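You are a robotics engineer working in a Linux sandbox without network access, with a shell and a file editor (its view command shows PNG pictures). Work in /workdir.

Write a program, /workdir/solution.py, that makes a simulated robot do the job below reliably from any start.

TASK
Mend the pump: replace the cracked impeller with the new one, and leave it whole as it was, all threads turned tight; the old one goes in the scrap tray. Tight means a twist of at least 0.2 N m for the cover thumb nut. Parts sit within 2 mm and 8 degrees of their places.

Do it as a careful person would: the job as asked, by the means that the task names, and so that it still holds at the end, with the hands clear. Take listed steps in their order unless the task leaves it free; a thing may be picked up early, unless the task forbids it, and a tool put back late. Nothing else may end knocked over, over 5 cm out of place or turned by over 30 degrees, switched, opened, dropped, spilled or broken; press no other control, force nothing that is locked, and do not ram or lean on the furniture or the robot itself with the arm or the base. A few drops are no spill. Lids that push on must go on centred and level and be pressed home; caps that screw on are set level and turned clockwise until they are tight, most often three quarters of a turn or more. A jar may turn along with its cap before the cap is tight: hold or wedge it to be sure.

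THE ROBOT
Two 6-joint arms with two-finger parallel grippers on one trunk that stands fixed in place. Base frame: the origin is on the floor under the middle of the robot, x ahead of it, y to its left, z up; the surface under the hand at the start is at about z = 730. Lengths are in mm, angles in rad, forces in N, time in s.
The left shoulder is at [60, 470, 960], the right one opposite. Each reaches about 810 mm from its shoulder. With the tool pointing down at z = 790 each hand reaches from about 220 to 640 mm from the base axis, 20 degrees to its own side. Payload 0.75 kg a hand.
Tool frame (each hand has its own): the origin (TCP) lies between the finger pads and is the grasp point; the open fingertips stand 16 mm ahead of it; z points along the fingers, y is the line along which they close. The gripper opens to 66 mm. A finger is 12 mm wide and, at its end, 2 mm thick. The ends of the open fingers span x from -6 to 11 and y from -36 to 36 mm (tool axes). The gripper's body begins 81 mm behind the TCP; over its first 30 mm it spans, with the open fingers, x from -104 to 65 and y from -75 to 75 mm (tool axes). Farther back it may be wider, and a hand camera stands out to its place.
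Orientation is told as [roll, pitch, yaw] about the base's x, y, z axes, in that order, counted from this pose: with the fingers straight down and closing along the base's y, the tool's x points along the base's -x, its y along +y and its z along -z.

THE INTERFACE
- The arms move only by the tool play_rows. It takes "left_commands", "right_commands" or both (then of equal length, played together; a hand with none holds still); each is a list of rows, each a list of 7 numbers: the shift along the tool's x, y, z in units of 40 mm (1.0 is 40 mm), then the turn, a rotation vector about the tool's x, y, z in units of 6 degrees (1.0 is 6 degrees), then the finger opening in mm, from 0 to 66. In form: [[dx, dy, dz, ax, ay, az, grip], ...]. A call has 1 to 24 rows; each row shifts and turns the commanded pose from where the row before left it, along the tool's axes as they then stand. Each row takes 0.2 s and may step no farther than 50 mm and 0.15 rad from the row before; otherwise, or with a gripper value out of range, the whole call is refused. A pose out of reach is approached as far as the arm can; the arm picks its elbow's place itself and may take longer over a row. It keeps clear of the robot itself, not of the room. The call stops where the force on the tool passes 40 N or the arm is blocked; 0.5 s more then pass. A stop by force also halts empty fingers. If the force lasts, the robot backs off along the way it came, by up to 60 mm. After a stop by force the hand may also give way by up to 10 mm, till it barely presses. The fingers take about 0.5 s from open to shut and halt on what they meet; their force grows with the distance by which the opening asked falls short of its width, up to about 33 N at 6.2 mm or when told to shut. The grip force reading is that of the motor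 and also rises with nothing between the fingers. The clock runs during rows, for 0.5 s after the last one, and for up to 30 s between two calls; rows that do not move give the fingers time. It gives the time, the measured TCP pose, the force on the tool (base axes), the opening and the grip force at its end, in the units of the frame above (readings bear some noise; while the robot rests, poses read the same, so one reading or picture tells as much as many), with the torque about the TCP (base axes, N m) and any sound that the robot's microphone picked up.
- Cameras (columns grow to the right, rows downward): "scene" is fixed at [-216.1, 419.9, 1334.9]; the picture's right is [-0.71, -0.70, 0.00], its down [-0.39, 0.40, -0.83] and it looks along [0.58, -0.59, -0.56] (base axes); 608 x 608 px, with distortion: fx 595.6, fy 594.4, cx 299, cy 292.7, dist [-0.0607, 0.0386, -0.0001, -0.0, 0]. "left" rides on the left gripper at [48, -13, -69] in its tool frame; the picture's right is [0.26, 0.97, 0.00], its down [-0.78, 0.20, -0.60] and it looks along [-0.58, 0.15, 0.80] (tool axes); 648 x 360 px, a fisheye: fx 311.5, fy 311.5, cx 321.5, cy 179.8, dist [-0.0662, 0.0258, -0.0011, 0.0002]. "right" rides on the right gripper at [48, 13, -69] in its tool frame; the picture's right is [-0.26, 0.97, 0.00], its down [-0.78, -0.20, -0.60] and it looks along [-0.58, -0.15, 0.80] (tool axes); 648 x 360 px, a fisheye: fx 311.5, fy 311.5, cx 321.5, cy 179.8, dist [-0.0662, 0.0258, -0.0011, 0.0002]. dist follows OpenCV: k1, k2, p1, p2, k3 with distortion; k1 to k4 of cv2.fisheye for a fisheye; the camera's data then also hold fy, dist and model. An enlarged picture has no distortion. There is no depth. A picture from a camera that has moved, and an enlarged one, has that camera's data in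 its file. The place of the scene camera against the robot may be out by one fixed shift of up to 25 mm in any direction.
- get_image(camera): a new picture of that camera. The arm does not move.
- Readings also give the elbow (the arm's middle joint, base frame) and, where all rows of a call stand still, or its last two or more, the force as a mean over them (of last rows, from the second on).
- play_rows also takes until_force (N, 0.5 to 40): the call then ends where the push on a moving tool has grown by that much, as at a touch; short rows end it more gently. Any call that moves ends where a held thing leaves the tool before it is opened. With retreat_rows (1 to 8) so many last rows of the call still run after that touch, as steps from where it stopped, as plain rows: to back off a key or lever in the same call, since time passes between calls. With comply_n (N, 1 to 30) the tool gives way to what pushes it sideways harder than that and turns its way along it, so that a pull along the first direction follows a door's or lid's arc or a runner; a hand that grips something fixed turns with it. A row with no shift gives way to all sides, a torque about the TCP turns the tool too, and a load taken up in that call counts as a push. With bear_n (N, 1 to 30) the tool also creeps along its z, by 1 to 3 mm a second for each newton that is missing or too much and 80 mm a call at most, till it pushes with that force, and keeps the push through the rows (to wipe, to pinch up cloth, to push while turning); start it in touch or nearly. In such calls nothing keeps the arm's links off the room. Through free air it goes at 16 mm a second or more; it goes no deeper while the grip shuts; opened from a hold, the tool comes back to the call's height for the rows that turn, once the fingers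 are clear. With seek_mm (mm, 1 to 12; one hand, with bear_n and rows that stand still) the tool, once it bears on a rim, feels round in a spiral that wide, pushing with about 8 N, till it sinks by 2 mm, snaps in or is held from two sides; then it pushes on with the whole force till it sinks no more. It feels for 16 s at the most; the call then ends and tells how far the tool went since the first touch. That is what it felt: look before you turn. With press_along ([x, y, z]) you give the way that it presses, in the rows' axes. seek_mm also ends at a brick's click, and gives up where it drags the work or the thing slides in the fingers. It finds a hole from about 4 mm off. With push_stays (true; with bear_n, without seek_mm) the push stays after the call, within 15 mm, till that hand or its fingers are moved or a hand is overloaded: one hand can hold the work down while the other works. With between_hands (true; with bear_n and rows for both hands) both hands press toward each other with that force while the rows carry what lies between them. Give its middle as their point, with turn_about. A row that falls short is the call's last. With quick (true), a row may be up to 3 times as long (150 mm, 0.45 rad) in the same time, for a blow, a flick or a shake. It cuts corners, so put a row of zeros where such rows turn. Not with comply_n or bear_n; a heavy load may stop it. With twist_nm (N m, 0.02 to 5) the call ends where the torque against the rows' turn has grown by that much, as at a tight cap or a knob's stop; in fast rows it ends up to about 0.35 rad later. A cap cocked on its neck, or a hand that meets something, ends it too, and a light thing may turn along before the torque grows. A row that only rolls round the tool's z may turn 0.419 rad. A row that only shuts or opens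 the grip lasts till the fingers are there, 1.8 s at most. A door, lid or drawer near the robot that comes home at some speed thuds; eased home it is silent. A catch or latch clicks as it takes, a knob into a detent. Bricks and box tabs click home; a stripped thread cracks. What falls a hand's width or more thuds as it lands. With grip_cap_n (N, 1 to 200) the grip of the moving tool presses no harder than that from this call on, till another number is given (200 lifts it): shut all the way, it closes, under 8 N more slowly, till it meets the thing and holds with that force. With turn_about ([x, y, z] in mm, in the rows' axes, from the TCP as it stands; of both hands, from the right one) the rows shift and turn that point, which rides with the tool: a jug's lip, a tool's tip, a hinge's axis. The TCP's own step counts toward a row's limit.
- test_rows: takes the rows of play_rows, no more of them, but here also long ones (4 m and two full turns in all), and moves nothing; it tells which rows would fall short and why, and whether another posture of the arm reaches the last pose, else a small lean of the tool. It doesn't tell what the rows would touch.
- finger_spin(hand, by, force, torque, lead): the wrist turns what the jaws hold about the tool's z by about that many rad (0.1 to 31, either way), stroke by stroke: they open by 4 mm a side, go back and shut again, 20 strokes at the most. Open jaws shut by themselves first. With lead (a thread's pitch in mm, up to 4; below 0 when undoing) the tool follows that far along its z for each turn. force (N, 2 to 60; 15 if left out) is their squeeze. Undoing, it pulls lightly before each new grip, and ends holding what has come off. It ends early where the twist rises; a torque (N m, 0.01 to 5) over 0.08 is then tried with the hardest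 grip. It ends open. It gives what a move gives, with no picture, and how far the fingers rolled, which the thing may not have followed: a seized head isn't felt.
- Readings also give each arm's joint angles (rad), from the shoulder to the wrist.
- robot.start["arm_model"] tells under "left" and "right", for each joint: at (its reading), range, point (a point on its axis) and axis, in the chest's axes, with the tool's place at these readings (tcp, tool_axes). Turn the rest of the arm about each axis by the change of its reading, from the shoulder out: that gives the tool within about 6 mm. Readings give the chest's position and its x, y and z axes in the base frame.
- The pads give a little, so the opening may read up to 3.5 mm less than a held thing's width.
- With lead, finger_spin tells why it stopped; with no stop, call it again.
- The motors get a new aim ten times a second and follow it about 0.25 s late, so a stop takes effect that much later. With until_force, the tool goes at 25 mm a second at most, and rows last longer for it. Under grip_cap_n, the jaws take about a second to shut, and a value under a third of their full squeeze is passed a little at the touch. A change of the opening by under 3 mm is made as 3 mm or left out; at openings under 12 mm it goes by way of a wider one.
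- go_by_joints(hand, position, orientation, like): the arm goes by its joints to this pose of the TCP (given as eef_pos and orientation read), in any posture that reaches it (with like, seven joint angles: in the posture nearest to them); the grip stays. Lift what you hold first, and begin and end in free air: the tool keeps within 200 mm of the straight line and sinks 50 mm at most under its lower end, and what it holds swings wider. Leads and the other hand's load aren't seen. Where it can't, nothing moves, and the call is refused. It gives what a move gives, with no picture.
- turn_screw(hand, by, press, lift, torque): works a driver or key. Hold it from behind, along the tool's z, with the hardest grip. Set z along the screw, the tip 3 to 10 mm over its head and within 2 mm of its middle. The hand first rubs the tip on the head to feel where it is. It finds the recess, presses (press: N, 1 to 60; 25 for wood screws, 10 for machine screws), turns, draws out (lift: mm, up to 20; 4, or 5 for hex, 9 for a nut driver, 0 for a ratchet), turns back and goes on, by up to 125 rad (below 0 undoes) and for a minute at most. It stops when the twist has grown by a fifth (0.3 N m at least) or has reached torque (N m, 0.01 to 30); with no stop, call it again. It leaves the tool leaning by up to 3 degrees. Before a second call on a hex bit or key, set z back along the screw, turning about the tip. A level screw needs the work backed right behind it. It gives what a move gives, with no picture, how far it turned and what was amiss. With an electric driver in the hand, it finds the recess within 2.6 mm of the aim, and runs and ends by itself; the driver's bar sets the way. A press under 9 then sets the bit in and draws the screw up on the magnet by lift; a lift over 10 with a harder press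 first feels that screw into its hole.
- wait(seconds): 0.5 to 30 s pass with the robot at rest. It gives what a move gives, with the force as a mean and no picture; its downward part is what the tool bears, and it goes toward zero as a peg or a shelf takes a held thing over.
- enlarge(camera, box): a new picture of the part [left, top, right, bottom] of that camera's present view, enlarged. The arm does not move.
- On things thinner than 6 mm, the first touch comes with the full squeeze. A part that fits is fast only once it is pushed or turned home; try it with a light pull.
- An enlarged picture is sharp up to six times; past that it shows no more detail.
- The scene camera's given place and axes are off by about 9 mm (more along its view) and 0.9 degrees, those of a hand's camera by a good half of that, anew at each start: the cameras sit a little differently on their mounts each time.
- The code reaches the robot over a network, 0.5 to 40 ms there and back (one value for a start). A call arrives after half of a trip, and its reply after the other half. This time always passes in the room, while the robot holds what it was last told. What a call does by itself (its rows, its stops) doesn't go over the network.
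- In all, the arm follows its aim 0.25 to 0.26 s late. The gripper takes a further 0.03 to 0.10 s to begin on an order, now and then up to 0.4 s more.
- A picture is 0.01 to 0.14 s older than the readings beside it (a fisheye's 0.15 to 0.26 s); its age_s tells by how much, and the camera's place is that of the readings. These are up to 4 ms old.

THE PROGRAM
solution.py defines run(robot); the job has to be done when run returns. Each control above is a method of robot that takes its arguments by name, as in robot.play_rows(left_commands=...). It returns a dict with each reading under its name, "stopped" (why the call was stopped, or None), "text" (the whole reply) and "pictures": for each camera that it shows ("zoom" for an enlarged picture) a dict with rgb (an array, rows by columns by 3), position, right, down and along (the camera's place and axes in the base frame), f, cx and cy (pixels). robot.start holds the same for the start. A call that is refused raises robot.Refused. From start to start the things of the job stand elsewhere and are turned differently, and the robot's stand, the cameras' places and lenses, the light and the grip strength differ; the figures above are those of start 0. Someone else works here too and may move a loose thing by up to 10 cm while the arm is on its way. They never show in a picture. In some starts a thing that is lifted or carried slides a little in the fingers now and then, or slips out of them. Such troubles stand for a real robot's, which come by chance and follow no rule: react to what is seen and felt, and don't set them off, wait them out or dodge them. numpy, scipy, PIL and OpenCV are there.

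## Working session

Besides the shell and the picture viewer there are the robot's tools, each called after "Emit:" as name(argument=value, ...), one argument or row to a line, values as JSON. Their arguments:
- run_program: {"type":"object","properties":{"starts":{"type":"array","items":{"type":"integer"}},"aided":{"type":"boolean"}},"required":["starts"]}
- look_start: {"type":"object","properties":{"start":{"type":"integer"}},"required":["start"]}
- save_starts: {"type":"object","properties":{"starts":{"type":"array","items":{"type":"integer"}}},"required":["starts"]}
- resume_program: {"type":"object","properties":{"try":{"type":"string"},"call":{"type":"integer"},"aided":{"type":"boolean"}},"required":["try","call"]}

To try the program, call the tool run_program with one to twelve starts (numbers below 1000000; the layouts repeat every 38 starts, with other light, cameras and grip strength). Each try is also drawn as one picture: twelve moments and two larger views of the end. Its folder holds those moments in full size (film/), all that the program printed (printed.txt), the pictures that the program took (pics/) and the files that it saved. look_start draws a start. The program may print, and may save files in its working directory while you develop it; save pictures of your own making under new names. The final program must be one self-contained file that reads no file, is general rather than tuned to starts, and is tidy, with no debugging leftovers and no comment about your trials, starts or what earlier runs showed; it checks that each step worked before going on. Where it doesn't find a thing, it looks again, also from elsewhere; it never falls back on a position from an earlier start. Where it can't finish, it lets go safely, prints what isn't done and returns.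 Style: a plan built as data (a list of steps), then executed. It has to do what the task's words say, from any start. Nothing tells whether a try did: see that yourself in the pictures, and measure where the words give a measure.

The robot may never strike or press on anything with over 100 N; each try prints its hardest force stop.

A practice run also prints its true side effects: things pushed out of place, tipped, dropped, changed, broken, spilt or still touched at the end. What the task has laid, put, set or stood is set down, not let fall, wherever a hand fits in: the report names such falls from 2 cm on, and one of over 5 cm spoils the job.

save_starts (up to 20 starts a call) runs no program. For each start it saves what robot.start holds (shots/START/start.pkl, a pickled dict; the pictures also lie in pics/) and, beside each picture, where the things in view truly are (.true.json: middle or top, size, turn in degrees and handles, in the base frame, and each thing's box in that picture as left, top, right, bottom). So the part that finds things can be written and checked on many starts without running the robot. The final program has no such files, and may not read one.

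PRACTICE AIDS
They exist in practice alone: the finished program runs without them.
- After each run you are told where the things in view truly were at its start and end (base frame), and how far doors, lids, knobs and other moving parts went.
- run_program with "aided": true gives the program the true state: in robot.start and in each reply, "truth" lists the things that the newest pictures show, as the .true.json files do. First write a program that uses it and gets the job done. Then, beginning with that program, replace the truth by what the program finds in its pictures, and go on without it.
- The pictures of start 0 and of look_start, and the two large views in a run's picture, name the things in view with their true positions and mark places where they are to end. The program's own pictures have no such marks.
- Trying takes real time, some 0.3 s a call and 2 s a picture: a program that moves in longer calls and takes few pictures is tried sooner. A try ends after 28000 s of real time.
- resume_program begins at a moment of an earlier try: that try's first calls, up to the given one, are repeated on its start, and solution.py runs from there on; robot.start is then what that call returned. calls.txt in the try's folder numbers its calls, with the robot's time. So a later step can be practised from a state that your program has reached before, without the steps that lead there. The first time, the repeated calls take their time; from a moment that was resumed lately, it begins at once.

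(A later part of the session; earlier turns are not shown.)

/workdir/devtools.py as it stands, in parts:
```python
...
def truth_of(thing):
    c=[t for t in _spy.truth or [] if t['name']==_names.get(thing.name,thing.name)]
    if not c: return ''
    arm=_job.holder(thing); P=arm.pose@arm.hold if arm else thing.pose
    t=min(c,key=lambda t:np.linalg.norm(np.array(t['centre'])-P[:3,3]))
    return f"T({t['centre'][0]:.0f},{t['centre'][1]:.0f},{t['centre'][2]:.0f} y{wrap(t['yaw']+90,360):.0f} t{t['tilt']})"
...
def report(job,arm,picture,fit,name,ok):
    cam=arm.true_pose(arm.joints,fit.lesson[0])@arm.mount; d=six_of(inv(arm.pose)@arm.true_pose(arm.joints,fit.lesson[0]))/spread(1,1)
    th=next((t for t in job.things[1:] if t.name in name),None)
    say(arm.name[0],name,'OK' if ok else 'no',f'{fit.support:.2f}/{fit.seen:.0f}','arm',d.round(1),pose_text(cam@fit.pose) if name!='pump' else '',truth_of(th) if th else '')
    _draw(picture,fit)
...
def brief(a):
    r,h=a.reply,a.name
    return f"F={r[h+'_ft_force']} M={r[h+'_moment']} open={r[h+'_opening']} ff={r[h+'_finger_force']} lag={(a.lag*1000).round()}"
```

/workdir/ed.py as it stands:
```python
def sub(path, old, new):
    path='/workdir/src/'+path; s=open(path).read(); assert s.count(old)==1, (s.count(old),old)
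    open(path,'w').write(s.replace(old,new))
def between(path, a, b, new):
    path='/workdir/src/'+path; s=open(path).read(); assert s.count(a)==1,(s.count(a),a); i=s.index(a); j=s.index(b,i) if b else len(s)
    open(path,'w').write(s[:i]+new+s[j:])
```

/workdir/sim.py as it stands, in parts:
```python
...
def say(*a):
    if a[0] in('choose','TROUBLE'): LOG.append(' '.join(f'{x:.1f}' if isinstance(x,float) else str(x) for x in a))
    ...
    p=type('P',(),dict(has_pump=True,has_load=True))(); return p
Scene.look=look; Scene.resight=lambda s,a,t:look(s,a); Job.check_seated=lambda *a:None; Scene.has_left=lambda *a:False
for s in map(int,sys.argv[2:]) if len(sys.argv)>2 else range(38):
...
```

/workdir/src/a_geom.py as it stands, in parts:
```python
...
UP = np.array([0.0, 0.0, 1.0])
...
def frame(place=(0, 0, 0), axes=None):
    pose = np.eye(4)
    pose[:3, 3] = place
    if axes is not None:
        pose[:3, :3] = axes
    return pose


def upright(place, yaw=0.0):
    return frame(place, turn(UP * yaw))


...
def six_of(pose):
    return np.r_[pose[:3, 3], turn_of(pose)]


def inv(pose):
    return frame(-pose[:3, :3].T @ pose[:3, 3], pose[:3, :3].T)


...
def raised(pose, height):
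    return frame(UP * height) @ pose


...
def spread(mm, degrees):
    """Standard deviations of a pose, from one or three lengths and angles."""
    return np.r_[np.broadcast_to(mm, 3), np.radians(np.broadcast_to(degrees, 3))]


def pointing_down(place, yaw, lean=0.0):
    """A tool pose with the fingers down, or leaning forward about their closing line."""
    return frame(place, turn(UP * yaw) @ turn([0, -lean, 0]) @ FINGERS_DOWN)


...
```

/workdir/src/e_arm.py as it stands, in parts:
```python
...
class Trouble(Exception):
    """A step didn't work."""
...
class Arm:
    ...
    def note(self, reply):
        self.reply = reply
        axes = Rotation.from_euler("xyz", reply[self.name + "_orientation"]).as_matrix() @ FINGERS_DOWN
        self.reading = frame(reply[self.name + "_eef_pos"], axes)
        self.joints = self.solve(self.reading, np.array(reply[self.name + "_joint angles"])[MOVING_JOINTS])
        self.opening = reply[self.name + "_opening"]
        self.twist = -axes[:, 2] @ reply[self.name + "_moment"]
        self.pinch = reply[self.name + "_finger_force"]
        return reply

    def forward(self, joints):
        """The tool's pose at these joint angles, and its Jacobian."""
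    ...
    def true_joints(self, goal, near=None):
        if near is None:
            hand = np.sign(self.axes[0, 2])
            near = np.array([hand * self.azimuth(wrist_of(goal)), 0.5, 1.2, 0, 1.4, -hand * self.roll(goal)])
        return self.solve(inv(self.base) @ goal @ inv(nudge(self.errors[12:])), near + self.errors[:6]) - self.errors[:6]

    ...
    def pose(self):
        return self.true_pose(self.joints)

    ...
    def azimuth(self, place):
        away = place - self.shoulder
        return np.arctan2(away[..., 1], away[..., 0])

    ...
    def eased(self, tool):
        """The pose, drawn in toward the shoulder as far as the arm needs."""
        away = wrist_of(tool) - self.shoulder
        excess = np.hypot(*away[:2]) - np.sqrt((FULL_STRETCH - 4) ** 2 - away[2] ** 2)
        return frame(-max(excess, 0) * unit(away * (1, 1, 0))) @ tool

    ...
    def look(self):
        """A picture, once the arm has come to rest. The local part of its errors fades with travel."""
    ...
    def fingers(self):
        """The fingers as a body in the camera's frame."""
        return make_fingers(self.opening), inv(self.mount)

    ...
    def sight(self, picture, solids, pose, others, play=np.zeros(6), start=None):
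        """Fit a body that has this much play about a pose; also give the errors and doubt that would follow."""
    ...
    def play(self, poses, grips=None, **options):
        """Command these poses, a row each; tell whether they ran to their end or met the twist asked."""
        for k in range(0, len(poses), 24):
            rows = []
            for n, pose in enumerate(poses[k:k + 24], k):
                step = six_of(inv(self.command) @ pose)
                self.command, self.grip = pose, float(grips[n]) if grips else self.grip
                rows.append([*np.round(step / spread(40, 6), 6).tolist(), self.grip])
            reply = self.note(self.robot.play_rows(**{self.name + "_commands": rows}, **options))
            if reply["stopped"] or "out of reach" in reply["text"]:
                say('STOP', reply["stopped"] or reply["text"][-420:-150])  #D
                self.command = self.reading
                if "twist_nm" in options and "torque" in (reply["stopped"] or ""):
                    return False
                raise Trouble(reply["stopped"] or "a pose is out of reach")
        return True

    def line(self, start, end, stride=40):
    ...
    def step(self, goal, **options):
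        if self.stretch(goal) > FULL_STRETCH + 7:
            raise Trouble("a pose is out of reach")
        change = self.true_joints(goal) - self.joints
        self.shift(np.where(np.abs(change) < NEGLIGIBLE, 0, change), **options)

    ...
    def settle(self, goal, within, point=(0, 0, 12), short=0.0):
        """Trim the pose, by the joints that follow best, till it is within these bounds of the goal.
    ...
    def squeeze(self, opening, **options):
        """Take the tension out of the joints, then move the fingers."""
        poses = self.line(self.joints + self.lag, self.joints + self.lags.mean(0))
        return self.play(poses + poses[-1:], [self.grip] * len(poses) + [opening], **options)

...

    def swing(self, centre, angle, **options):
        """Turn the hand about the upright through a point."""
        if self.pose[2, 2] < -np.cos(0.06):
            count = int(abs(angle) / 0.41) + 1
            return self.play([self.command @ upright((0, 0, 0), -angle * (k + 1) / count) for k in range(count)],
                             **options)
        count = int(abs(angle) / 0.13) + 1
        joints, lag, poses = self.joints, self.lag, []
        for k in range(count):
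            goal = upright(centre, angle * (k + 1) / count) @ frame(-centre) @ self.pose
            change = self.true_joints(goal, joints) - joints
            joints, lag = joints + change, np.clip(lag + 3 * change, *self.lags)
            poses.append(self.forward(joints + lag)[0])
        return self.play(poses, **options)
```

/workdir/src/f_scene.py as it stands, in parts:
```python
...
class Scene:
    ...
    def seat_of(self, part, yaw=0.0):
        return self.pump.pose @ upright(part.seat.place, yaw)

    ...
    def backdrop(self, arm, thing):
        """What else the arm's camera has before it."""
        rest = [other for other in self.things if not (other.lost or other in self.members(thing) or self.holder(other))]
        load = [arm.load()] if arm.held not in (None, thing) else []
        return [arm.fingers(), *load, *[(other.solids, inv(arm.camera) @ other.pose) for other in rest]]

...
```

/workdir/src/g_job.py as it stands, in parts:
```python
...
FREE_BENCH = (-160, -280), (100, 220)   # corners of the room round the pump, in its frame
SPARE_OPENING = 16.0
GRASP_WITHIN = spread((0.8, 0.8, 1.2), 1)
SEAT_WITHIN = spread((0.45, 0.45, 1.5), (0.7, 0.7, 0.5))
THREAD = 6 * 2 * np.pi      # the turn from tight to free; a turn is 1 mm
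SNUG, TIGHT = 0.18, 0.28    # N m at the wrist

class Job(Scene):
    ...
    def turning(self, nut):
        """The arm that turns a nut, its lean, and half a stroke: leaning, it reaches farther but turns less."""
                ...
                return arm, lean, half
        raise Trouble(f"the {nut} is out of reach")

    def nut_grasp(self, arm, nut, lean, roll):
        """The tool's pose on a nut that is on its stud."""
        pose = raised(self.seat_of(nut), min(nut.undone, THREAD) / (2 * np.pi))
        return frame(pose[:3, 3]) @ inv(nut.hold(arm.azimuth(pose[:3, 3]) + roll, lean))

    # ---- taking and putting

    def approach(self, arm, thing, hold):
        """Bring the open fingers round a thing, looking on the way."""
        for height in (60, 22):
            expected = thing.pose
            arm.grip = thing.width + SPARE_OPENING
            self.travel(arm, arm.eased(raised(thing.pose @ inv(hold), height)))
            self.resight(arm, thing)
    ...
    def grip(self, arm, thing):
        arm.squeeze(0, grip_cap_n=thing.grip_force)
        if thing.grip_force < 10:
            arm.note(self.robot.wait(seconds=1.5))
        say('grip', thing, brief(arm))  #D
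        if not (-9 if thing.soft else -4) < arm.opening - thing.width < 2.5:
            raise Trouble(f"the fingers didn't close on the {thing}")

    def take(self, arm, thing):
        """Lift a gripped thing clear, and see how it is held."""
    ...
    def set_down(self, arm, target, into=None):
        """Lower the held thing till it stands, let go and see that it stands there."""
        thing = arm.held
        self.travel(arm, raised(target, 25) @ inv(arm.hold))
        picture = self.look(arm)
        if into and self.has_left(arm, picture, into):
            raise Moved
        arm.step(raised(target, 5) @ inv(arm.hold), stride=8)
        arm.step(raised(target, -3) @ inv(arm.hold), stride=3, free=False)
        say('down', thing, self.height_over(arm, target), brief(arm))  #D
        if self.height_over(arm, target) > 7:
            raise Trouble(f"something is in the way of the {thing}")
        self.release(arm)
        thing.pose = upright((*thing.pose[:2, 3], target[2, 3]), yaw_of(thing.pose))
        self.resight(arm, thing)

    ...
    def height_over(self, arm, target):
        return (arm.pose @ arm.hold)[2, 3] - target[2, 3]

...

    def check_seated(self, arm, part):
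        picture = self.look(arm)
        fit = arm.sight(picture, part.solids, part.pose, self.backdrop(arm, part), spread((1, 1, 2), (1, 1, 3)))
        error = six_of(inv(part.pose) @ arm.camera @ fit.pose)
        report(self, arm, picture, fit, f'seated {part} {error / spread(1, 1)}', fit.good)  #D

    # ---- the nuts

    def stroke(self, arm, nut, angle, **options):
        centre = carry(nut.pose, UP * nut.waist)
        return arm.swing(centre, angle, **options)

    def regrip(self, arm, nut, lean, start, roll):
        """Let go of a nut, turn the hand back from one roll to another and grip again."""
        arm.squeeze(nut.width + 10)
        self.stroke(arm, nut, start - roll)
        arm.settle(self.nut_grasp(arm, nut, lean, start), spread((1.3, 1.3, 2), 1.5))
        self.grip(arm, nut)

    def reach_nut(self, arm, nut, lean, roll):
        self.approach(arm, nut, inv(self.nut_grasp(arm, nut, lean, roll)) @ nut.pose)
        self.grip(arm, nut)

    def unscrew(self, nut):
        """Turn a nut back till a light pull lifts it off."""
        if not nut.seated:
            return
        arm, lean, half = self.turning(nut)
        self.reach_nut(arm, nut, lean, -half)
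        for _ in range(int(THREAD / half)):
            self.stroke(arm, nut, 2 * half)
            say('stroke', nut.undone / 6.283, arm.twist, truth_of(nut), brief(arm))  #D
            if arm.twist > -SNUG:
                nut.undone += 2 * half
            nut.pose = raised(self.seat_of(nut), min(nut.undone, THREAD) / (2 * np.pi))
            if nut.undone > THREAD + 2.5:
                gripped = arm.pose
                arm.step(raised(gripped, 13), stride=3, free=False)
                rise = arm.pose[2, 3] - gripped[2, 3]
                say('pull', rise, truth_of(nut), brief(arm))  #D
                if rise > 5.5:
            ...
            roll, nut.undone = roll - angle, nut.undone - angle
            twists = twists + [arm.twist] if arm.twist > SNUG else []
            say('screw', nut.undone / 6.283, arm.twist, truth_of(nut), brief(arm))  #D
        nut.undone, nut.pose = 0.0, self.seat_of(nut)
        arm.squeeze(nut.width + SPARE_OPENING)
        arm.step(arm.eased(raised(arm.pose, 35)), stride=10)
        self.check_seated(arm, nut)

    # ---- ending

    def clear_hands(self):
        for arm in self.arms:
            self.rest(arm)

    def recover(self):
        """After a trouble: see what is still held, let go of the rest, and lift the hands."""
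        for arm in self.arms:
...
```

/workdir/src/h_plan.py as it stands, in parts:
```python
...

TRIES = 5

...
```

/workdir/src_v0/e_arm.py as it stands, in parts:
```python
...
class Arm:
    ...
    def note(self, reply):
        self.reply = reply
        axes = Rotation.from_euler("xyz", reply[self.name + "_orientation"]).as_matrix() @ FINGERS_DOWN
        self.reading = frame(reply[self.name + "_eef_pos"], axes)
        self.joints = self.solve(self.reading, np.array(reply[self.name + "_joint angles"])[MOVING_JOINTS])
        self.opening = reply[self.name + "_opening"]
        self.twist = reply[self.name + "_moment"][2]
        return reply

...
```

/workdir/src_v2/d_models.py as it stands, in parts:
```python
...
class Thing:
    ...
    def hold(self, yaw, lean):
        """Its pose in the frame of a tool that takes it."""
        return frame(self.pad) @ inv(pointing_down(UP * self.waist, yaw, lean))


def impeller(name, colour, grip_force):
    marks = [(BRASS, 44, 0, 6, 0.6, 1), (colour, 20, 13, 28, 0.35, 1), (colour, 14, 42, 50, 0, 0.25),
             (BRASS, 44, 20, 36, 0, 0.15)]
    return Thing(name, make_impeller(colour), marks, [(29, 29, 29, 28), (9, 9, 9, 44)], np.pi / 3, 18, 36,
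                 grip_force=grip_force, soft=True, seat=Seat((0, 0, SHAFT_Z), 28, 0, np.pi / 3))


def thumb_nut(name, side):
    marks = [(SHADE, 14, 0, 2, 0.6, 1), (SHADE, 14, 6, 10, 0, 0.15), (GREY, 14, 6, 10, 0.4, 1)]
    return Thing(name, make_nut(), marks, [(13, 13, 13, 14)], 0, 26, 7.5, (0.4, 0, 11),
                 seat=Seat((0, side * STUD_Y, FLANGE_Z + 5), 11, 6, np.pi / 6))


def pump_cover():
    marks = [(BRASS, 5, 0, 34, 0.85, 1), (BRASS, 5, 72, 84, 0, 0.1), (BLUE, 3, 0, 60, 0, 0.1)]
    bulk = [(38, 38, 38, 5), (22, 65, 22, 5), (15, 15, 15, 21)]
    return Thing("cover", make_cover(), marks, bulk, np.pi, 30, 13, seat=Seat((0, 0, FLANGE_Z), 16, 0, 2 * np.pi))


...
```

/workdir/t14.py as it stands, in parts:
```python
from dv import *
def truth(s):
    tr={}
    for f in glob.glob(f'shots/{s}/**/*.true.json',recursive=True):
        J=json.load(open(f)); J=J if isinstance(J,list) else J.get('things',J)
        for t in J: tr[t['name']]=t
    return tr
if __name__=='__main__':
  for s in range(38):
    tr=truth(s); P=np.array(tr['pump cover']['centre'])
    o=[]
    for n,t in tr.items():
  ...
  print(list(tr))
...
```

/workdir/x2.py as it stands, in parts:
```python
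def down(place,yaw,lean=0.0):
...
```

View /workdir/v/a.png

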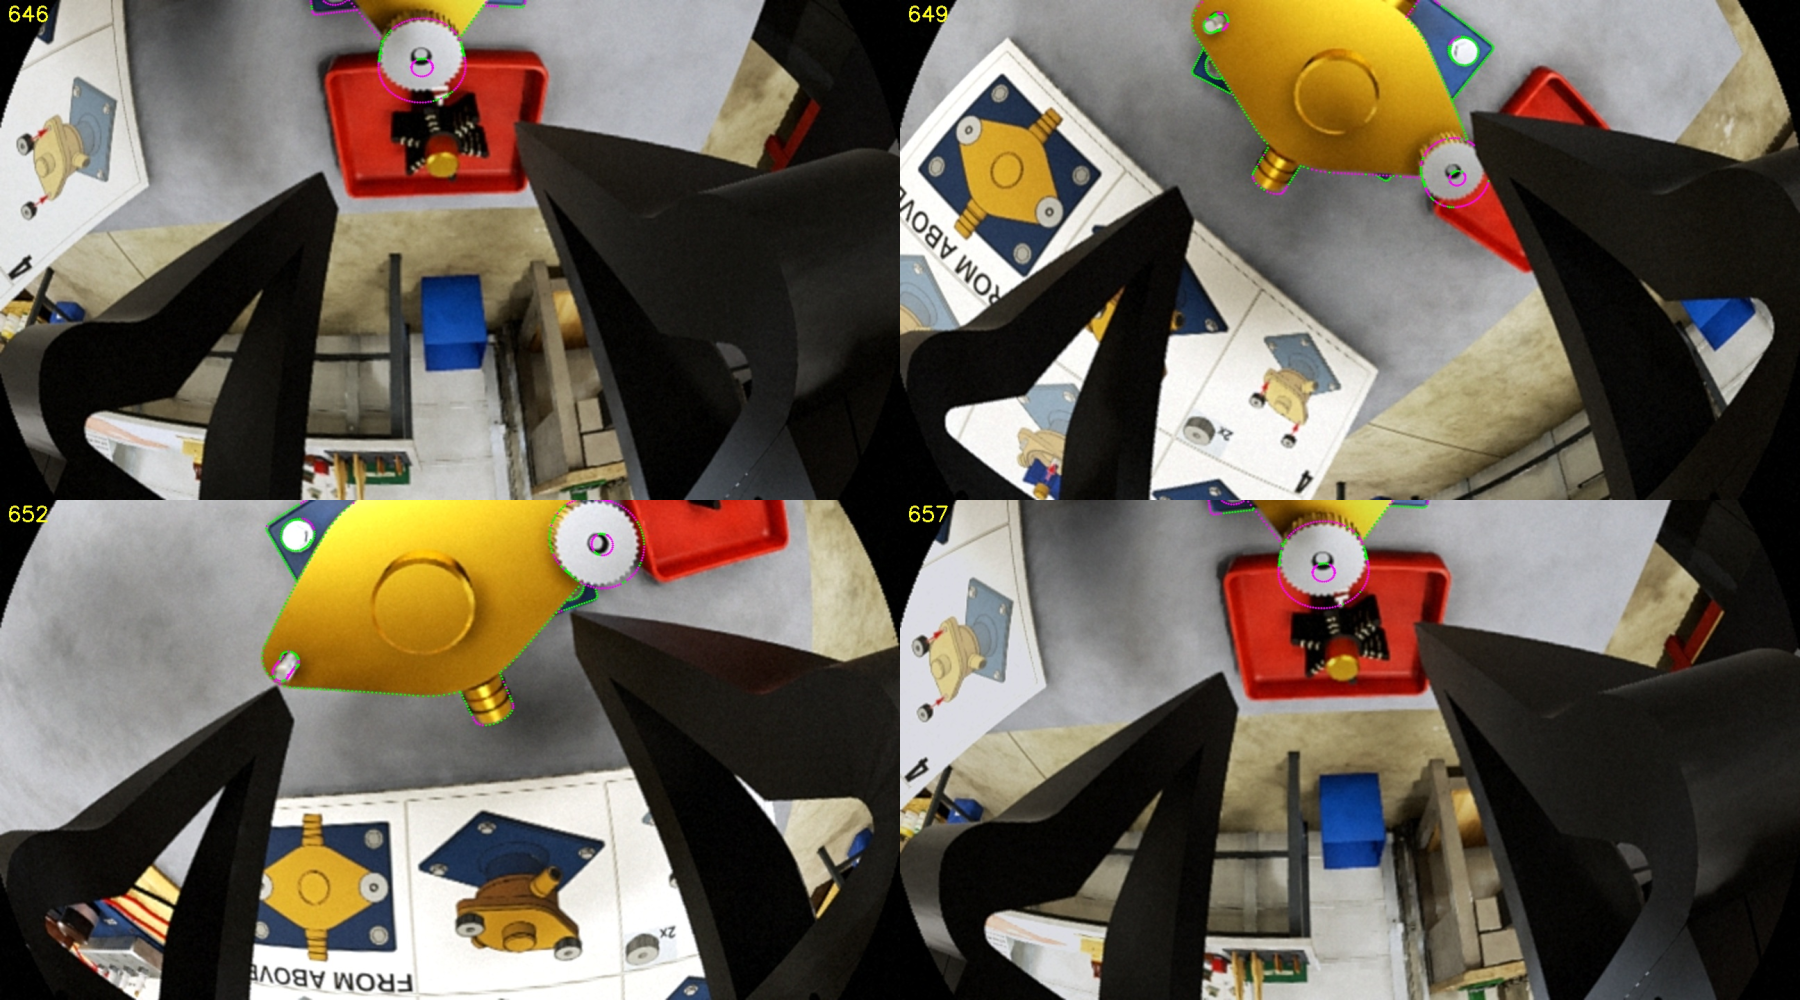

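```bash
cd /workdir; cp -r src src_v3; cat > /tmp/e1.py <<'EOF'
from ed import *
sub('d_models.py','''        """Its pose in the frame of a tool that takes it."""
        return frame(self.pad) @ inv(pointing_down(UP * self.waist, yaw, lean))
''','''        """Its pose in the frame of a tool that takes it; a leaning tool is raised by the dip of its fingertips."""
        return frame(self.pad) @ inv(pointing_down(UP * (self.waist + 7 * np.sin(lean)), yaw, lean))
''')
sub('d_models.py',"np.pi / 3, 18, 36,","np.pi / 3, 18, 35,")
sub('d_models.py',"0, 26, 7.5, (0.4, 0, 11),","0, 26, 6.8, (0.4, 0, 11),")
sub('d_models.py',"np.pi, 30, 13, seat","np.pi, 30, 12.3, seat")
sub('e_arm.py','''        self.twist = -axes[:, 2] @ reply[self.name + "_moment"]''','''        self.twist = reply[self.name + "_moment"][2]''')
sub('e_arm.py','''        """Command these poses, a row each; tell whether they ran to their end or met the twist asked."""''','''        """Command these poses, a row each."""''')
sub('e_arm.py','''                if "twist_nm" in options and "torque" in (reply["stopped"] or ""):
                    return False
''','')
sub('e_arm.py','''"a pose is out of reach")
        return True
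''','''"a pose is out of reach")
''')
sub('e_arm.py',"        return self.play(poses + poses[-1:], [self.grip]","        self.play(poses + poses[-1:], [self.grip]")
between('e_arm.py','    def swing(',None,'''    def swing(self, centre, angle):
        """Turn the hand about the upright through a point."""
        if self.pose[2, 2] < -np.cos(0.06):
            count = int(abs(angle) / 0.41) + 1
            return self.play([self.command @ upright((0, 0, 0), -angle * (k + 1) / count) for k in range(count)])
        count = int(abs(angle) / 0.13) + 1
        joints, lag, poses = self.joints, self.lag, []
        for k in range(count):
            goal = upright(centre, angle * (k + 1) / count) @ frame(-centre) @ self.pose
            change = self.true_joints(goal, joints) - joints
            joints, lag = joints + change, np.clip(lag + 3 * change, *self.lags)
            poses.append(self.forward(joints + lag)[0])
        self.play(poses)
''')
sub('g_job.py','SNUG, TIGHT = 0.18, 0.28 ','SNUG, TIGHT = 0.22, 0.32 ')
between('g_job.py','    def nut_grasp(','    # ---- taking and putting','''    def nut_grasp(self, arm, nut, lean, roll):
        """The tool's pose on a nut that is on its stud: the higher the nut, the deeper it lies in the fingers."""
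        seat = self.seat_of(nut)[:3, 3]
        place = (seat + nut.pose[:3, 3]) / 2 + UP
        return frame(place) @ inv(nut.hold(arm.azimuth(seat) + roll, lean))

''')
sub('g_job.py','''        if self.height_over(arm, target) > 7:''','''        if self.height_over(arm, target) > LONGEST_SLIDE:''')
sub('g_job.py','SPARE_OPENING = 16.0\n','SPARE_OPENING = 16.0\nLONGEST_SLIDE = 15.0        # of a thing that is still in the fingers\n')
between('g_job.py','    def check_seated(','    # ---- ending','''    def check_seated(self, arm, part):
        """See how far a part stands above the place where it is thought to be."""
        picture = self.look(arm)
        fit = arm.sight(picture, part.solids, part.pose, self.backdrop(arm, part), spread((1, 1, 2), (1, 1, 3)))
        error = six_of(inv(part.pose) @ arm.camera @ fit.pose)
        report(self, arm, picture, fit, f'seated {part} {error / spread(1, 1)}', fit.good)  #D
        return error[2] if fit.good else 0.0

    # ---- the nuts

    def wind(self, nut, undone):
        """Note how far a nut is turned back from tight."""
        nut.undone, nut.pose = undone, raised(self.seat_of(nut), np.clip(undone, 0, THREAD) / (2 * np.pi))

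    def regrip(self, arm, nut, lean, start, roll):
        """Let go of a nut, turn the hand back from one roll to another and grip again."""
        arm.squeeze(nut.width + 10)
        arm.swing(nut.pose[:3, 3], start - roll)
        arm.settle(self.nut_grasp(arm, nut, lean, start), spread((1.3, 1.3, 1.7), 1.5))
        self.grip(arm, nut)

    def reach_nut(self, arm, nut, lean, roll):
        self.approach(arm, nut, inv(self.nut_grasp(arm, nut, lean, roll)) @ nut.pose)
        self.grip(arm, nut)

    def comes_off(self, arm, nut):
        """Pull lightly at a nut, and tell whether it follows."""
        gripped = arm.pose
        for _ in range(2):
            arm.step(raised(arm.pose, 13), stride=3, free=False)
            rise = arm.pose[2, 3] - gripped[2, 3]
            say('pull', rise, truth_of(nut), brief(arm))  #D
            if rise > 5.5:
                nut.pose = raised(nut.pose, rise)
                return True
        arm.step(gripped, stride=3, free=False)
        return False

    def unscrew(self, nut):
        """Turn a nut back till a light pull lifts it off."""
        if not nut.seated:
            return
        arm, lean, half = self.turning(nut)
        self.reach_nut(arm, nut, lean, -half)
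        for _ in range(int(THREAD / half)):
            arm.swing(nut.pose[:3, 3], 2 * half)
            if arm.twist > -SNUG:
                self.wind(nut, nut.undone + 2 * half)
            say('stroke', nut.undone / 6.283, arm.twist, truth_of(nut), brief(arm))  #D
            if nut.undone > THREAD + 2.5 and self.comes_off(arm, nut):
                return self.take(arm, nut)
            self.regrip(arm, nut, lean, -half, half)
        raise Trouble(f"the {nut} doesn't come off")

    @staticmethod
    def feels_tight(twists):
        """Whether the twists of the last pulls show a tight nut; the fingers slip on its knurl soon after."""
        snug = np.array(twists) > SNUG
        return (snug[-4:].sum() >= 2 and max(twists[-4:-1]) > TIGHT) or snug[-12:].sum() >= 7

    def screw_on(self, nut):
        """Turn a nut down, the last of the way in short pulls, till it feels tight and is seen to be down."""
        arm, lean, half = self.turning(nut)
        self.reach_nut(arm, nut, lean, half)
        roll, twists = half, [0.0]
        while not self.feels_tight(twists) and nut.undone > -np.pi:
            if roll < 0.15 - half:
                self.regrip(arm, nut, lean, half, roll)
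                roll = half
            angle = min(roll + half, max(nut.undone - 3.5, 0.15 if twists[-1] > SNUG else 0.35))
            arm.swing(nut.pose[:3, 3], -angle)
            roll -= angle
            twists.append(arm.twist)
            self.wind(nut, nut.undone - angle)
            say('screw', nut.undone / 6.283, arm.twist, truth_of(nut), brief(arm))  #D
        arm.squeeze(nut.width + SPARE_OPENING)
        arm.step(arm.eased(raised(arm.pose, 35)), stride=10)
        self.wind(nut, 0.0)
        height = self.check_seated(arm, nut)
        if height > 0.9 or not self.feels_tight(twists):
            self.wind(nut, height * 2 * np.pi)
            raise Trouble(f"the {nut} isn't tight yet")

''')
sub('h_plan.py','TRIES = 5','TRIES = 7')
EOF
python /tmp/e1.py && python build.py dev && python sim.py q 0 8 17 20 25 29 12
```

```text
1519 linesTraceback (most recent call last):
  File "/workdir/sim.py", line 35, in <module>
    while plan and attempt(job,*plan[0]): LOG.append(f'DONE {plan.pop(0)[0]} {R.t:.0f}')
                   ~~~~~~~^^^^^^^^^^^^^^
  File "src/h_plan.py", line 26, in attempt
    method(*arguments)
    ~~~~~~^^^^^^^^^^^^
  File "src/g_job.py", line 323, in screw_on
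    if height > 0.9 or not self.feels_tight(twists):
       ^^^^^^^^^^^^
TypeError: '>' not supported between instances of 'NoneType' and 'float'
```

```bash
cd /workdir; sed -i 's/Job.check_seated=lambda \*a:None/Job.check_seated=lambda *a:0.0/' sim.py; python sim.py q 0 8 17 20 25 29 12
```

```text
0 [350.  45.] left 0 t=547 smax=590 gap=(9.0, 'cracked impeller') cpu=3 [0.0, 0.0] choices 15 inf []
8 [500.  95.] left 0 t=785 smax=590 gap=(9.1, 'cracked impeller') cpu=6 [0.0, 0.3] choices 18 inf ['new impeller']
17 [450. -55.] left 0 t=774 smax=590 gap=(9.0, 'cracked impeller') cpu=5 [0.3, 0.0] choices 18 inf ['cracked impeller']
20 [500.  95.] left 0 t=753 smax=590 gap=(9.1, 'cracked impeller') cpu=5 [0.0, 0.3] choices 15 inf []
25 [350.  45.] left 0 t=539 smax=590 gap=(9.0, 'cracked impeller') cpu=3 [0.0, 0.0] choices 15 inf []
29 [450. 145.] left 0 t=560 smax=590 gap=(9.0, 'cracked impeller') cpu=3 [0.0, 0.0] choices 18 inf ['new impeller']
12 [350. 145.] left 0 t=533 smax=590 gap=(9.0, 'cracked impeller') cpu=3 [0.0, 0.0] choices 15 inf []
```

Emit:
run_program(
  starts=[55,58,63,50,67,52],
  aided=true,
)

```text
start 55: the program ran to its end; ended at 1232 s after 765 calls; force stops 0; side effects: none; picture: runs/027_start55/film.png
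truly, at the start (base frame, mm): new impeller middle [480.0, -230.0, 752.0], turned 3.0 degrees; pump cover middle [450.0, -55.0, 821.0], turned -90.0 degrees; cover thumb nut middle [450.0, -1.0, 822.0], turned -90.0 degrees; cover thumb nut middle [450.0, -109.0, 822.0], turned -90.0 degrees; pump scrap top [440.0, 95.0, 734.0], turned -90.0 degrees; black lead boot middle [525.0, -481.0, 754.0], turned 0.0 degrees; scrap tray middle [440.0, 95.0, 741.0], turned -90.0 degrees; leaflet middle [705.0, -107.0, 856.0], turned -108.0 degrees; red lead boot middle [525.0, -543.0, 754.0], turned 0.0 degrees; black coil lead middle [640.0, -481.0, 752.0]
truly, at the end (base frame, mm): pump cover middle [451.0, -55.0, 821.0], turned -90.0 degrees; cover thumb nut middle [450.0, -1.0, 822.0], turned 67.0 degrees; cover thumb nut middle [450.0, -109.0, 822.0], turned 104.0 degrees; cracked impeller middle [438.0, 95.0, 756.0], turned 180.0 degrees; pump scrap top [440.0, 95.0, 734.0], turned -90.0 degrees; black lead boot middle [525.0, -481.0, 754.0], turned 0.0 degrees; red lead boot middle [525.0, -543.0, 754.0], turned 0.0 degrees; red lead boot middle [525.0, -605.0, 754.0], turned 0.0 degrees
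Trying to lay the left thumb nut aside: the left thumb nut is not where it was.
Trying to put the cracked impeller in the scrap tray: the cracked impeller is not where it was.
Trying to put the cracked impeller in the scrap tray: the cracked impeller is not where it was.
The pump is mended.

start 58: the program ran to its end; ended at 901 s after 491 calls; force stops 1, the hardest at 40 N; side effects: none; picture: runs/027_start58/film.png
truly, at the start (base frame, mm): new impeller middle [364.0, 32.0, 752.0], turned 149.0 degrees; pump cover middle [500.0, 95.0, 821.0], turned -90.0 degrees; cover thumb nut middle [500.0, 149.0, 822.0], turned -90.0 degrees; cover thumb nut middle [500.0, 41.0, 822.0], turned -90.0 degrees; pump scrap top [490.0, 245.0, 734.0], turned -90.0 degrees; scrap tray middle [490.0, 245.0, 741.0], turned -90.0 degrees; leaflet middle [707.0, 41.0, 856.0], turned -85.0 degrees; black lead boot middle [575.0, -331.0, 754.0], turned 0.0 degrees
truly, at the end (base frame, mm): new impeller middle [364.0, 32.0, 752.0], turned 149.0 degrees; pump cover middle [501.0, 95.0, 821.0], turned -90.0 degrees; cover thumb nut middle [363.0, 126.0, 737.0], turned 130.0 degrees; cover thumb nut middle [517.0, 178.0, 743.0], turned 170.0 degrees; pump scrap top [490.0, 247.0, 734.0], turned -91.0 degrees; black lead boot middle [575.0, -331.0, 754.0], turned 0.0 degrees; red lead boot middle [575.0, -393.0, 754.0], turned 0.0 degrees; leaflet middle [707.0, 41.0, 856.0], turned -85.0 degrees; black coil lead middle [690.0, -331.0, 752.0]; red lead boot middle [575.0, -455.0, 754.0], turned 0.0 degrees; red spark plug lead middle [708.0, -393.0, 750.0]; scrap tray middle [490.0, 247.0, 741.0], turned -91.0 degrees; red spark plug lead middle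 [708.0, -455.0, 750.0]
Trying to unscrew the right thumb nut: stopped in row 13 (left hand): the force on the tool passed its limit at 40 N (the readings are from after the stop); the commanded pose is now the measured one.
Trying to lay the right thumb nut aside: stopped in row 11 (left hand): the held thing left the tool; the commanded pose is now the measured one.
Trying to lay the right thumb nut aside: the right thumb nut can't be found.
Trying to lay the right thumb nut aside: the right thumb nut can't be found.
Trying to lay the right thumb nut aside: the right thumb nut can't be found.
Trying to lay the right thumb nut aside: the right thumb nut can't be found.
Trying to lay the right thumb nut aside: the right thumb nut can't be found.
Trying to lay the right thumb nut aside: the right thumb nut can't be found.
Not done: lay the right thumb nut aside; lay the cover aside; put the cracked impeller in the scrap tray; fit the new impeller; fit the cover; set the left thumb nut on its stud; screw the left thumb nut tight; set the right thumb nut on its stud; screw the right thumb nut tight; move the hands clear.

start 63: the program ran to its end; ended at 782 s after 486 calls; force stops 0; side effects: none; picture: runs/027_start63/film.png
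truly, at the start (base frame, mm): new impeller middle [432.0, 88.0, 752.0], turned 145.0 degrees; pump cover middle [350.0, 45.0, 821.0], turned -90.0 degrees; cover thumb nut middle [350.0, 99.0, 822.0], turned -90.0 degrees; cover thumb nut middle [350.0, -9.0, 822.0], turned -90.0 degrees; pump scrap top [340.0, 195.0, 734.0], turned -90.0 degrees; scrap tray middle [340.0, 195.0, 741.0], turned -90.0 degrees; leaflet middle [656.0, -66.0, 856.0], turned -102.0 degrees; black lead boot middle [425.0, -381.0, 754.0], turned 0.0 degrees; black coil lead middle [540.0, -381.0, 752.0]
truly, at the end (base frame, mm): pump cover middle [350.0, 46.0, 821.0], turned -90.0 degrees; cover thumb nut middle [350.0, 99.0, 822.0], turned 138.0 degrees; cover thumb nut middle [350.0, -9.0, 822.0], turned 165.0 degrees; cracked impeller middle [342.0, 197.0, 756.0], turned -75.0 degrees; pump scrap top [341.0, 194.0, 734.0], turned -90.0 degrees; black lead boot middle [425.0, -381.0, 754.0], turned 0.0 degrees; red lead boot middle [425.0, -443.0, 754.0], turned 0.0 degrees; red lead boot middle [425.0, -505.0, 754.0], turned 0.0 degrees; scrap tray middle [341.0, 194.0, 741.0], turned -90.0 degrees; black coil lead middle [540.0, -381.0, 752.0]; red spark plug lead middle [558.0, -443.0, 750.0]; red spark plug lead middle [558.0, -505.0, 750.0]
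Trying to fit the new impeller: the new impeller is not where it was.
The pump is mended.

start 50: the program ran to its end; ended at 731 s after 464 calls; force stops 0; side effects: none; picture: runs/027_start50/film.png
truly, at the start (base frame, mm): new impeller middle [313.0, -19.0, 752.0], turned 4.0 degrees; pump cover middle [350.0, 145.0, 821.0], turned -90.0 degrees; cover thumb nut middle [350.0, 199.0, 822.0], turned -90.0 degrees; cover thumb nut middle [350.0, 91.0, 822.0], turned -90.0 degrees; pump scrap top [340.0, 295.0, 734.0], turned -90.0 degrees; scrap tray middle [340.0, 295.0, 741.0], turned -90.0 degrees; black lead boot middle [425.0, -281.0, 754.0], turned 0.0 degrees; leaflet middle [678.0, 84.0, 856.0], turned -82.0 degrees; black coil lead middle [540.0, -281.0, 752.0]; red lead boot middle [425.0, -343.0, 754.0], turned 0.0 degrees; red spark plug lead middle [558.0, -343.0, 750.0]; red lead boot middle [425.0, -405.0, 754.0], turned 0.0 degrees
truly, at the end (base frame, mm): pump cover middle [351.0, 144.0, 821.0], turned -90.0 degrees; cover thumb nut middle [350.0, 199.0, 822.0], turned 136.0 degrees; cover thumb nut middle [350.0, 91.0, 822.0], turned 73.0 degrees; cracked impeller middle [341.0, 296.0, 756.0], turned -75.0 degrees; scrap tray middle [341.0, 295.0, 741.0], turned -90.0 degrees; red lead boot middle [425.0, -405.0, 754.0], turned 0.0 degrees; red lead boot middle [425.0, -343.0, 754.0], turned 0.0 degrees; black lead boot middle [425.0, -281.0, 754.0], turned 0.0 degrees; black coil lead middle [540.0, -281.0, 752.0]; red spark plug lead middle [558.0, -405.0, 750.0]; red spark plug lead middle [558.0, -343.0, 750.0]
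Trying to fit the cover: the cover is not where it was.
The pump is mended.

start 67: the program ran to its end; ended at 795 s after 508 calls; force stops 0; side effects: none; picture: runs/027_start67/film.png
truly, at the start (base frame, mm): new impeller middle [423.0, -75.0, 752.0], turned 169.0 degrees; pump cover middle [450.0, 145.0, 821.0], turned -90.0 degrees; cover thumb nut middle [450.0, 199.0, 822.0], turned -90.0 degrees; cover thumb nut middle [450.0, 91.0, 822.0], turned -90.0 degrees; pump scrap top [440.0, 295.0, 734.0], turned -90.0 degrees; scrap tray middle [440.0, 295.0, 741.0], turned -90.0 degrees; black lead boot middle [525.0, -281.0, 754.0], turned 0.0 degrees; leaflet middle [693.0, 98.0, 856.0], turned -96.0 degrees; red lead boot middle [525.0, -343.0, 754.0], turned 0.0 degrees
truly, at the end (base frame, mm): pump cover middle [450.0, 145.0, 821.0], turned -90.0 degrees; cover thumb nut middle [450.0, 199.0, 822.0], turned 136.0 degrees; cover thumb nut middle [450.0, 91.0, 822.0], turned 80.0 degrees; cracked impeller middle [442.0, 293.0, 756.0], turned -75.0 degrees; pump scrap top [441.0, 295.0, 734.0], turned -90.0 degrees; scrap tray middle [441.0, 295.0, 741.0], turned -90.0 degrees; red lead boot middle [525.0, -405.0, 754.0], turned 0.0 degrees; red lead boot middle [525.0, -343.0, 754.0], turned 0.0 degrees; black lead boot middle [525.0, -281.0, 754.0], turned 0.0 degrees
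The pump is mended.

start 52: the program ran to its end; ended at 702 s after 443 calls; force stops 0; side effects: none; picture: runs/027_start52/film.png
truly, at the start (base frame, mm): new impeller middle [296.0, 128.0, 752.0], turned -105.0 degrees; pump cover middle [400.0, 95.0, 821.0], turned -90.0 degrees; cover thumb nut middle [400.0, 149.0, 822.0], turned -90.0 degrees; cover thumb nut middle [400.0, 41.0, 822.0], turned -90.0 degrees; pump scrap top [446.0, 231.0, 734.0], turned -177.0 degrees; scrap tray middle [446.0, 231.0, 741.0], turned -177.0 degrees; black lead boot middle [475.0, -331.0, 754.0], turned 0.0 degrees; leaflet middle [693.0, 2.0, 856.0], turned -94.0 degrees; red lead boot middle [475.0, -393.0, 754.0], turned 0.0 degrees; black coil lead middle [590.0, -331.0, 752.0]
truly, at the end (base frame, mm): pump cover middle [401.0, 94.0, 821.0], turned -90.0 degrees; cover thumb nut middle [400.0, 149.0, 822.0], turned 70.0 degrees; cover thumb nut middle [400.0, 41.0, 822.0], turned -18.0 degrees; cracked impeller middle [445.0, 228.0, 756.0], turned -72.0 degrees; pump scrap top [448.0, 230.0, 734.0], turned -177.0 degrees; red lead boot middle [475.0, -393.0, 754.0], turned 0.0 degrees; black lead boot middle [475.0, -331.0, 754.0], turned 0.0 degrees; red lead boot middle [475.0, -455.0, 754.0], turned 0.0 degrees; scrap tray middle [448.0, 230.0, 741.0], turned -177.0 degrees; black coil lead middle [590.0, -331.0, 752.0]; red spark plug lead middle [608.0, -393.0, 750.0]
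The pump is mended.
```

```bash
cd /workdir; cat > rs.sh <<'EOF'
#!/bin/bash
# summary of runs
for d in "$@"; do echo "== $d, last: $(grep DONE $d/dev.txt | tail -1 | cut -c1-70)"; grep -E "TROUBLE" $d/dev.txt | cut -c1-150 | head -8; grep ' hold ' $d/dev.txt | awk '{s=$0; sub(/.*waist \[/,"",s); sub(/\].*/,"",s); split(s,a," "); if (a[3]>13.2||a[3]<7) print}' | cut -c1-170 | head -8; echo "sinks: $(grep -c '  sink' $d/dev.txt)"; grep -E "seated" $d/dev.txt | sed -E 's/ arm .*//' | cut -c1-120; done
EOF
chmod +x rs.sh; ./rs.sh runs/027_*
```

```text
== runs/027_start50, last: [464 731s] DONE move the hands clear cpu 47.4
[229 388s] TROUBLE fit the cover the cover is not where it was
sinks: 8
[225 380s] l seated new impeller [-0.25  0.01  0.6  -0.09  0.07 -0.07] OK 0.73/238
[274 453s] l seated cover [-0.13 -0.23  0.16 -0.66  0.38 -0.21] OK 0.85/203
[319 510s] l seated left thumb nut [-0.17  0.08 -0.37 -0.07 -0.   -0.02] OK 0.98/154
[372 594s] l seated left thumb nut [-0.05  0.04 -0.12 -0.08  0.08  0.06] OK 0.64/157
[400 630s] l seated right thumb nut [ 0.01  0.01  0.19  0.11  0.08 -0.04] OK 0.83/157
[463 727s] l seated right thumb nut [ 0.    0.13 -0.32  0.15 -0.13  0.12] OK 0.96/157
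== runs/027_start52, last: [443 702s] DONE move the hands clear cpu 55.87
[134 262s] l hold right thumb nut 0.84/165 waist [-0.1  0.2  6.7] change [-0.  0.  0.] (332.5,220.3,757.2 y-120.3 t0.6) T(336,230,764 y-81 t0) open 24.2
[153 285s] l hold cover 0.87/211 waist [ 3.7  0.1 13.4] change [-0.1 -1.2 -0. ] (394.6,88.3,838.0 y-0.1 t0.9) T(397,98,848 y0 t1) open 29.0
[158 293s] l hold cover 0.72/266 waist [ 3.5  0.4 13.5] change [ 0.2  0.6 -0.2] (303.2,-77.6,753.1 y-59.8 t0.9) T(305,-67,764 y-60 t0) open 29.0
sinks: 4
[227 392s] l seated new impeller [-0.13  0.04  0.62 -0.03 -0.28 -0.18] OK 0.63/260
[258 431s] l seated cover [ 0.43 -0.54 -0.29  0.29  0.31 -0.1 ] OK 0.91/184
[288 467s] l seated left thumb nut [ 0.06 -0.08 -0.16 -0.14 -0.09  0.13] OK 0.93/155
[341 554s] l seated left thumb nut [-0.09  0.04 -0.17 -0.04  0.14 -0.16] OK 0.84/157
[374 597s] l seated right thumb nut [ 0.02 -0.   -0.13  0.05  0.02 -0.06] OK 0.90/158
[442 698s] l seated right thumb nut [-0.03 -0.07  0.1   0.01 -0.21 -0.  ] OK 0.93/156
== runs/027_start55, last: [765 1232s] DONE move the hands clear cpu 86.78
[221 380s] TROUBLE lay the left thumb nut aside the left thumb nut is not where it was
[370 608s] TROUBLE put the cracked impeller in the scrap tray the cracked impeller is not where it was
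[386 639s] TROUBLE put the cracked impeller in the scrap tray the cracked impeller is not where it was
[412 683s] l hold cracked impeller 0.71/228 waist [ 3.   0.3 15.3] change [-0.   0.5 -0.4] (349.2,-14.8,835.1 y-89.6 t2.6) T(357,-20,858 y-90 t2) open 11.0
[416 690s] l hold cracked impeller 0.71/261 waist [ 2.7  0.3 14.8] change [0.  0.9 0.2] (337.0,43.5,852.2 y-89.8 t15.1) T(347,34,874 y-89 t13) open 11.0
[420 699s] l hold cracked impeller 0.69/267 waist [ 2.8  0.3 14.7] change [-0.2 -1.  -0. ] (433.8,97.1,764.6 y-90.0 t1.6) T(438,95,787 y-90 t2) open 11.0
sinks: 6
[474 779s] r seated new impeller [-0.3  -0.13  0.8  -0.05 -0.16  0.5 ] OK 0.68/245
[510 823s] r seated cover [ 0.31  0.13 -0.32  0.01  0.16  0.19] OK 0.86/165
[536 854s] r seated left thumb nut [ 0.   -0.27  0.12 -0.3   0.03 -0.11] OK 0.92/163
[668 1094s] r seated left thumb nut [-0.06  0.04 -0.05  0.1   0.08  0.08] OK 0.96/162
[705 1138s] r seated right thumb nut [ 0.09  0.01  0.04  0.06 -0.16 -0.  ] OK 0.90/160
[764 1228s] r seated right thumb nut [-0.13  0.15  0.03 -0.13 -0.01  0.05] OK 0.86/157
== runs/027_start58, last: [254 471s] DONE unscrew the right thumb nut cpu 28.94
[231 439s] TROUBLE unscrew the right thumb nut stopped in row 13 (left hand): the force on the tool passed its limit at 40 N (the readings are from af
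[255 475s] TROUBLE lay the right thumb nut aside stopped in row 11 (left hand): the held thing left the tool; the commanded pose is now the measured o
[294 543s] TROUBLE lay the right thumb nut aside the right thumb nut can't be found
[333 613s] TROUBLE lay the right thumb nut aside the right thumb nut can't be found
[372 684s] TROUBLE lay the right thumb nut aside the right thumb nut can't be found
[411 755s] TROUBLE lay the right thumb nut aside the right thumb nut can't be found
[450 826s] TROUBLE lay the right thumb nut aside the right thumb nut can't be found
[489 896s] TROUBLE lay the right thumb nut aside the right thumb nut can't be found
[254 471s] l hold right thumb nut 0.94/126 waist [-7.5 -0.  14.1] change [ 0.3  1.5 -0.5] (502.4,48.4,850.1 y0.3 t1.6) T(504,43,857 y134 t1) open 21.4
sinks: 0
== runs/027_start63, last: [486 782s] DONE move the hands clear cpu 65.57
[211 366s] TROUBLE fit the new impeller the new impeller is not where it was
sinks: 8
[265 456s] l seated new impeller [ 0.21  0.23  0.76 -0.34 -0.02 -0.5 ] OK 0.54/264
[302 506s] r seated cover [-0.01 -0.12 -0.01  0.22  0.03  0.01] OK 0.97/129
[343 559s] l seated left thumb nut [ 0.05  0.03 -0.01 -0.2  -0.11 -0.13] OK 0.91/160
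[398 647s] l seated left thumb nut [-0.1   0.02 -0.25 -0.08  0.09 -0.04] OK 0.70/158
[430 691s] r seated right thumb nut [ 0.11  0.05 -0.02 -0.07 -0.23  0.2 ] OK 0.96/162
[485 779s] r seated right thumb nut [-0.02  0.09  0.05 -0.05 -0.07 -0.08] OK 0.87/156
== runs/027_start67, last: [508 795s] DONE move the hands clear cpu 66.08
sinks: 7
[292 487s] l seated new impeller [ 0.11 -0.16  0.22 -0.11 -0.07 -0.69] OK 0.50/221
[328 531s] l seated cover [ 0.03  0.01 -0.04  0.15  0.04 -0.02] OK 0.90/216
[361 571s] l seated left thumb nut [ 0.03  0.06 -0.04  0.09  0.08 -0.01] OK 0.95/158
[413 655s] l seated left thumb nut [ 0.09  0.1   0.14 -0.09  0.13  0.04] OK 0.89/155
[444 695s] l seated right thumb nut [-0.04  0.06 -0.16  0.04  0.02  0.06] OK 0.88/159
[507 790s] l seated right thumb nut [-0.12 -0.18 -0.45 -0.07  0.    0.12] OK 0.94/159
```

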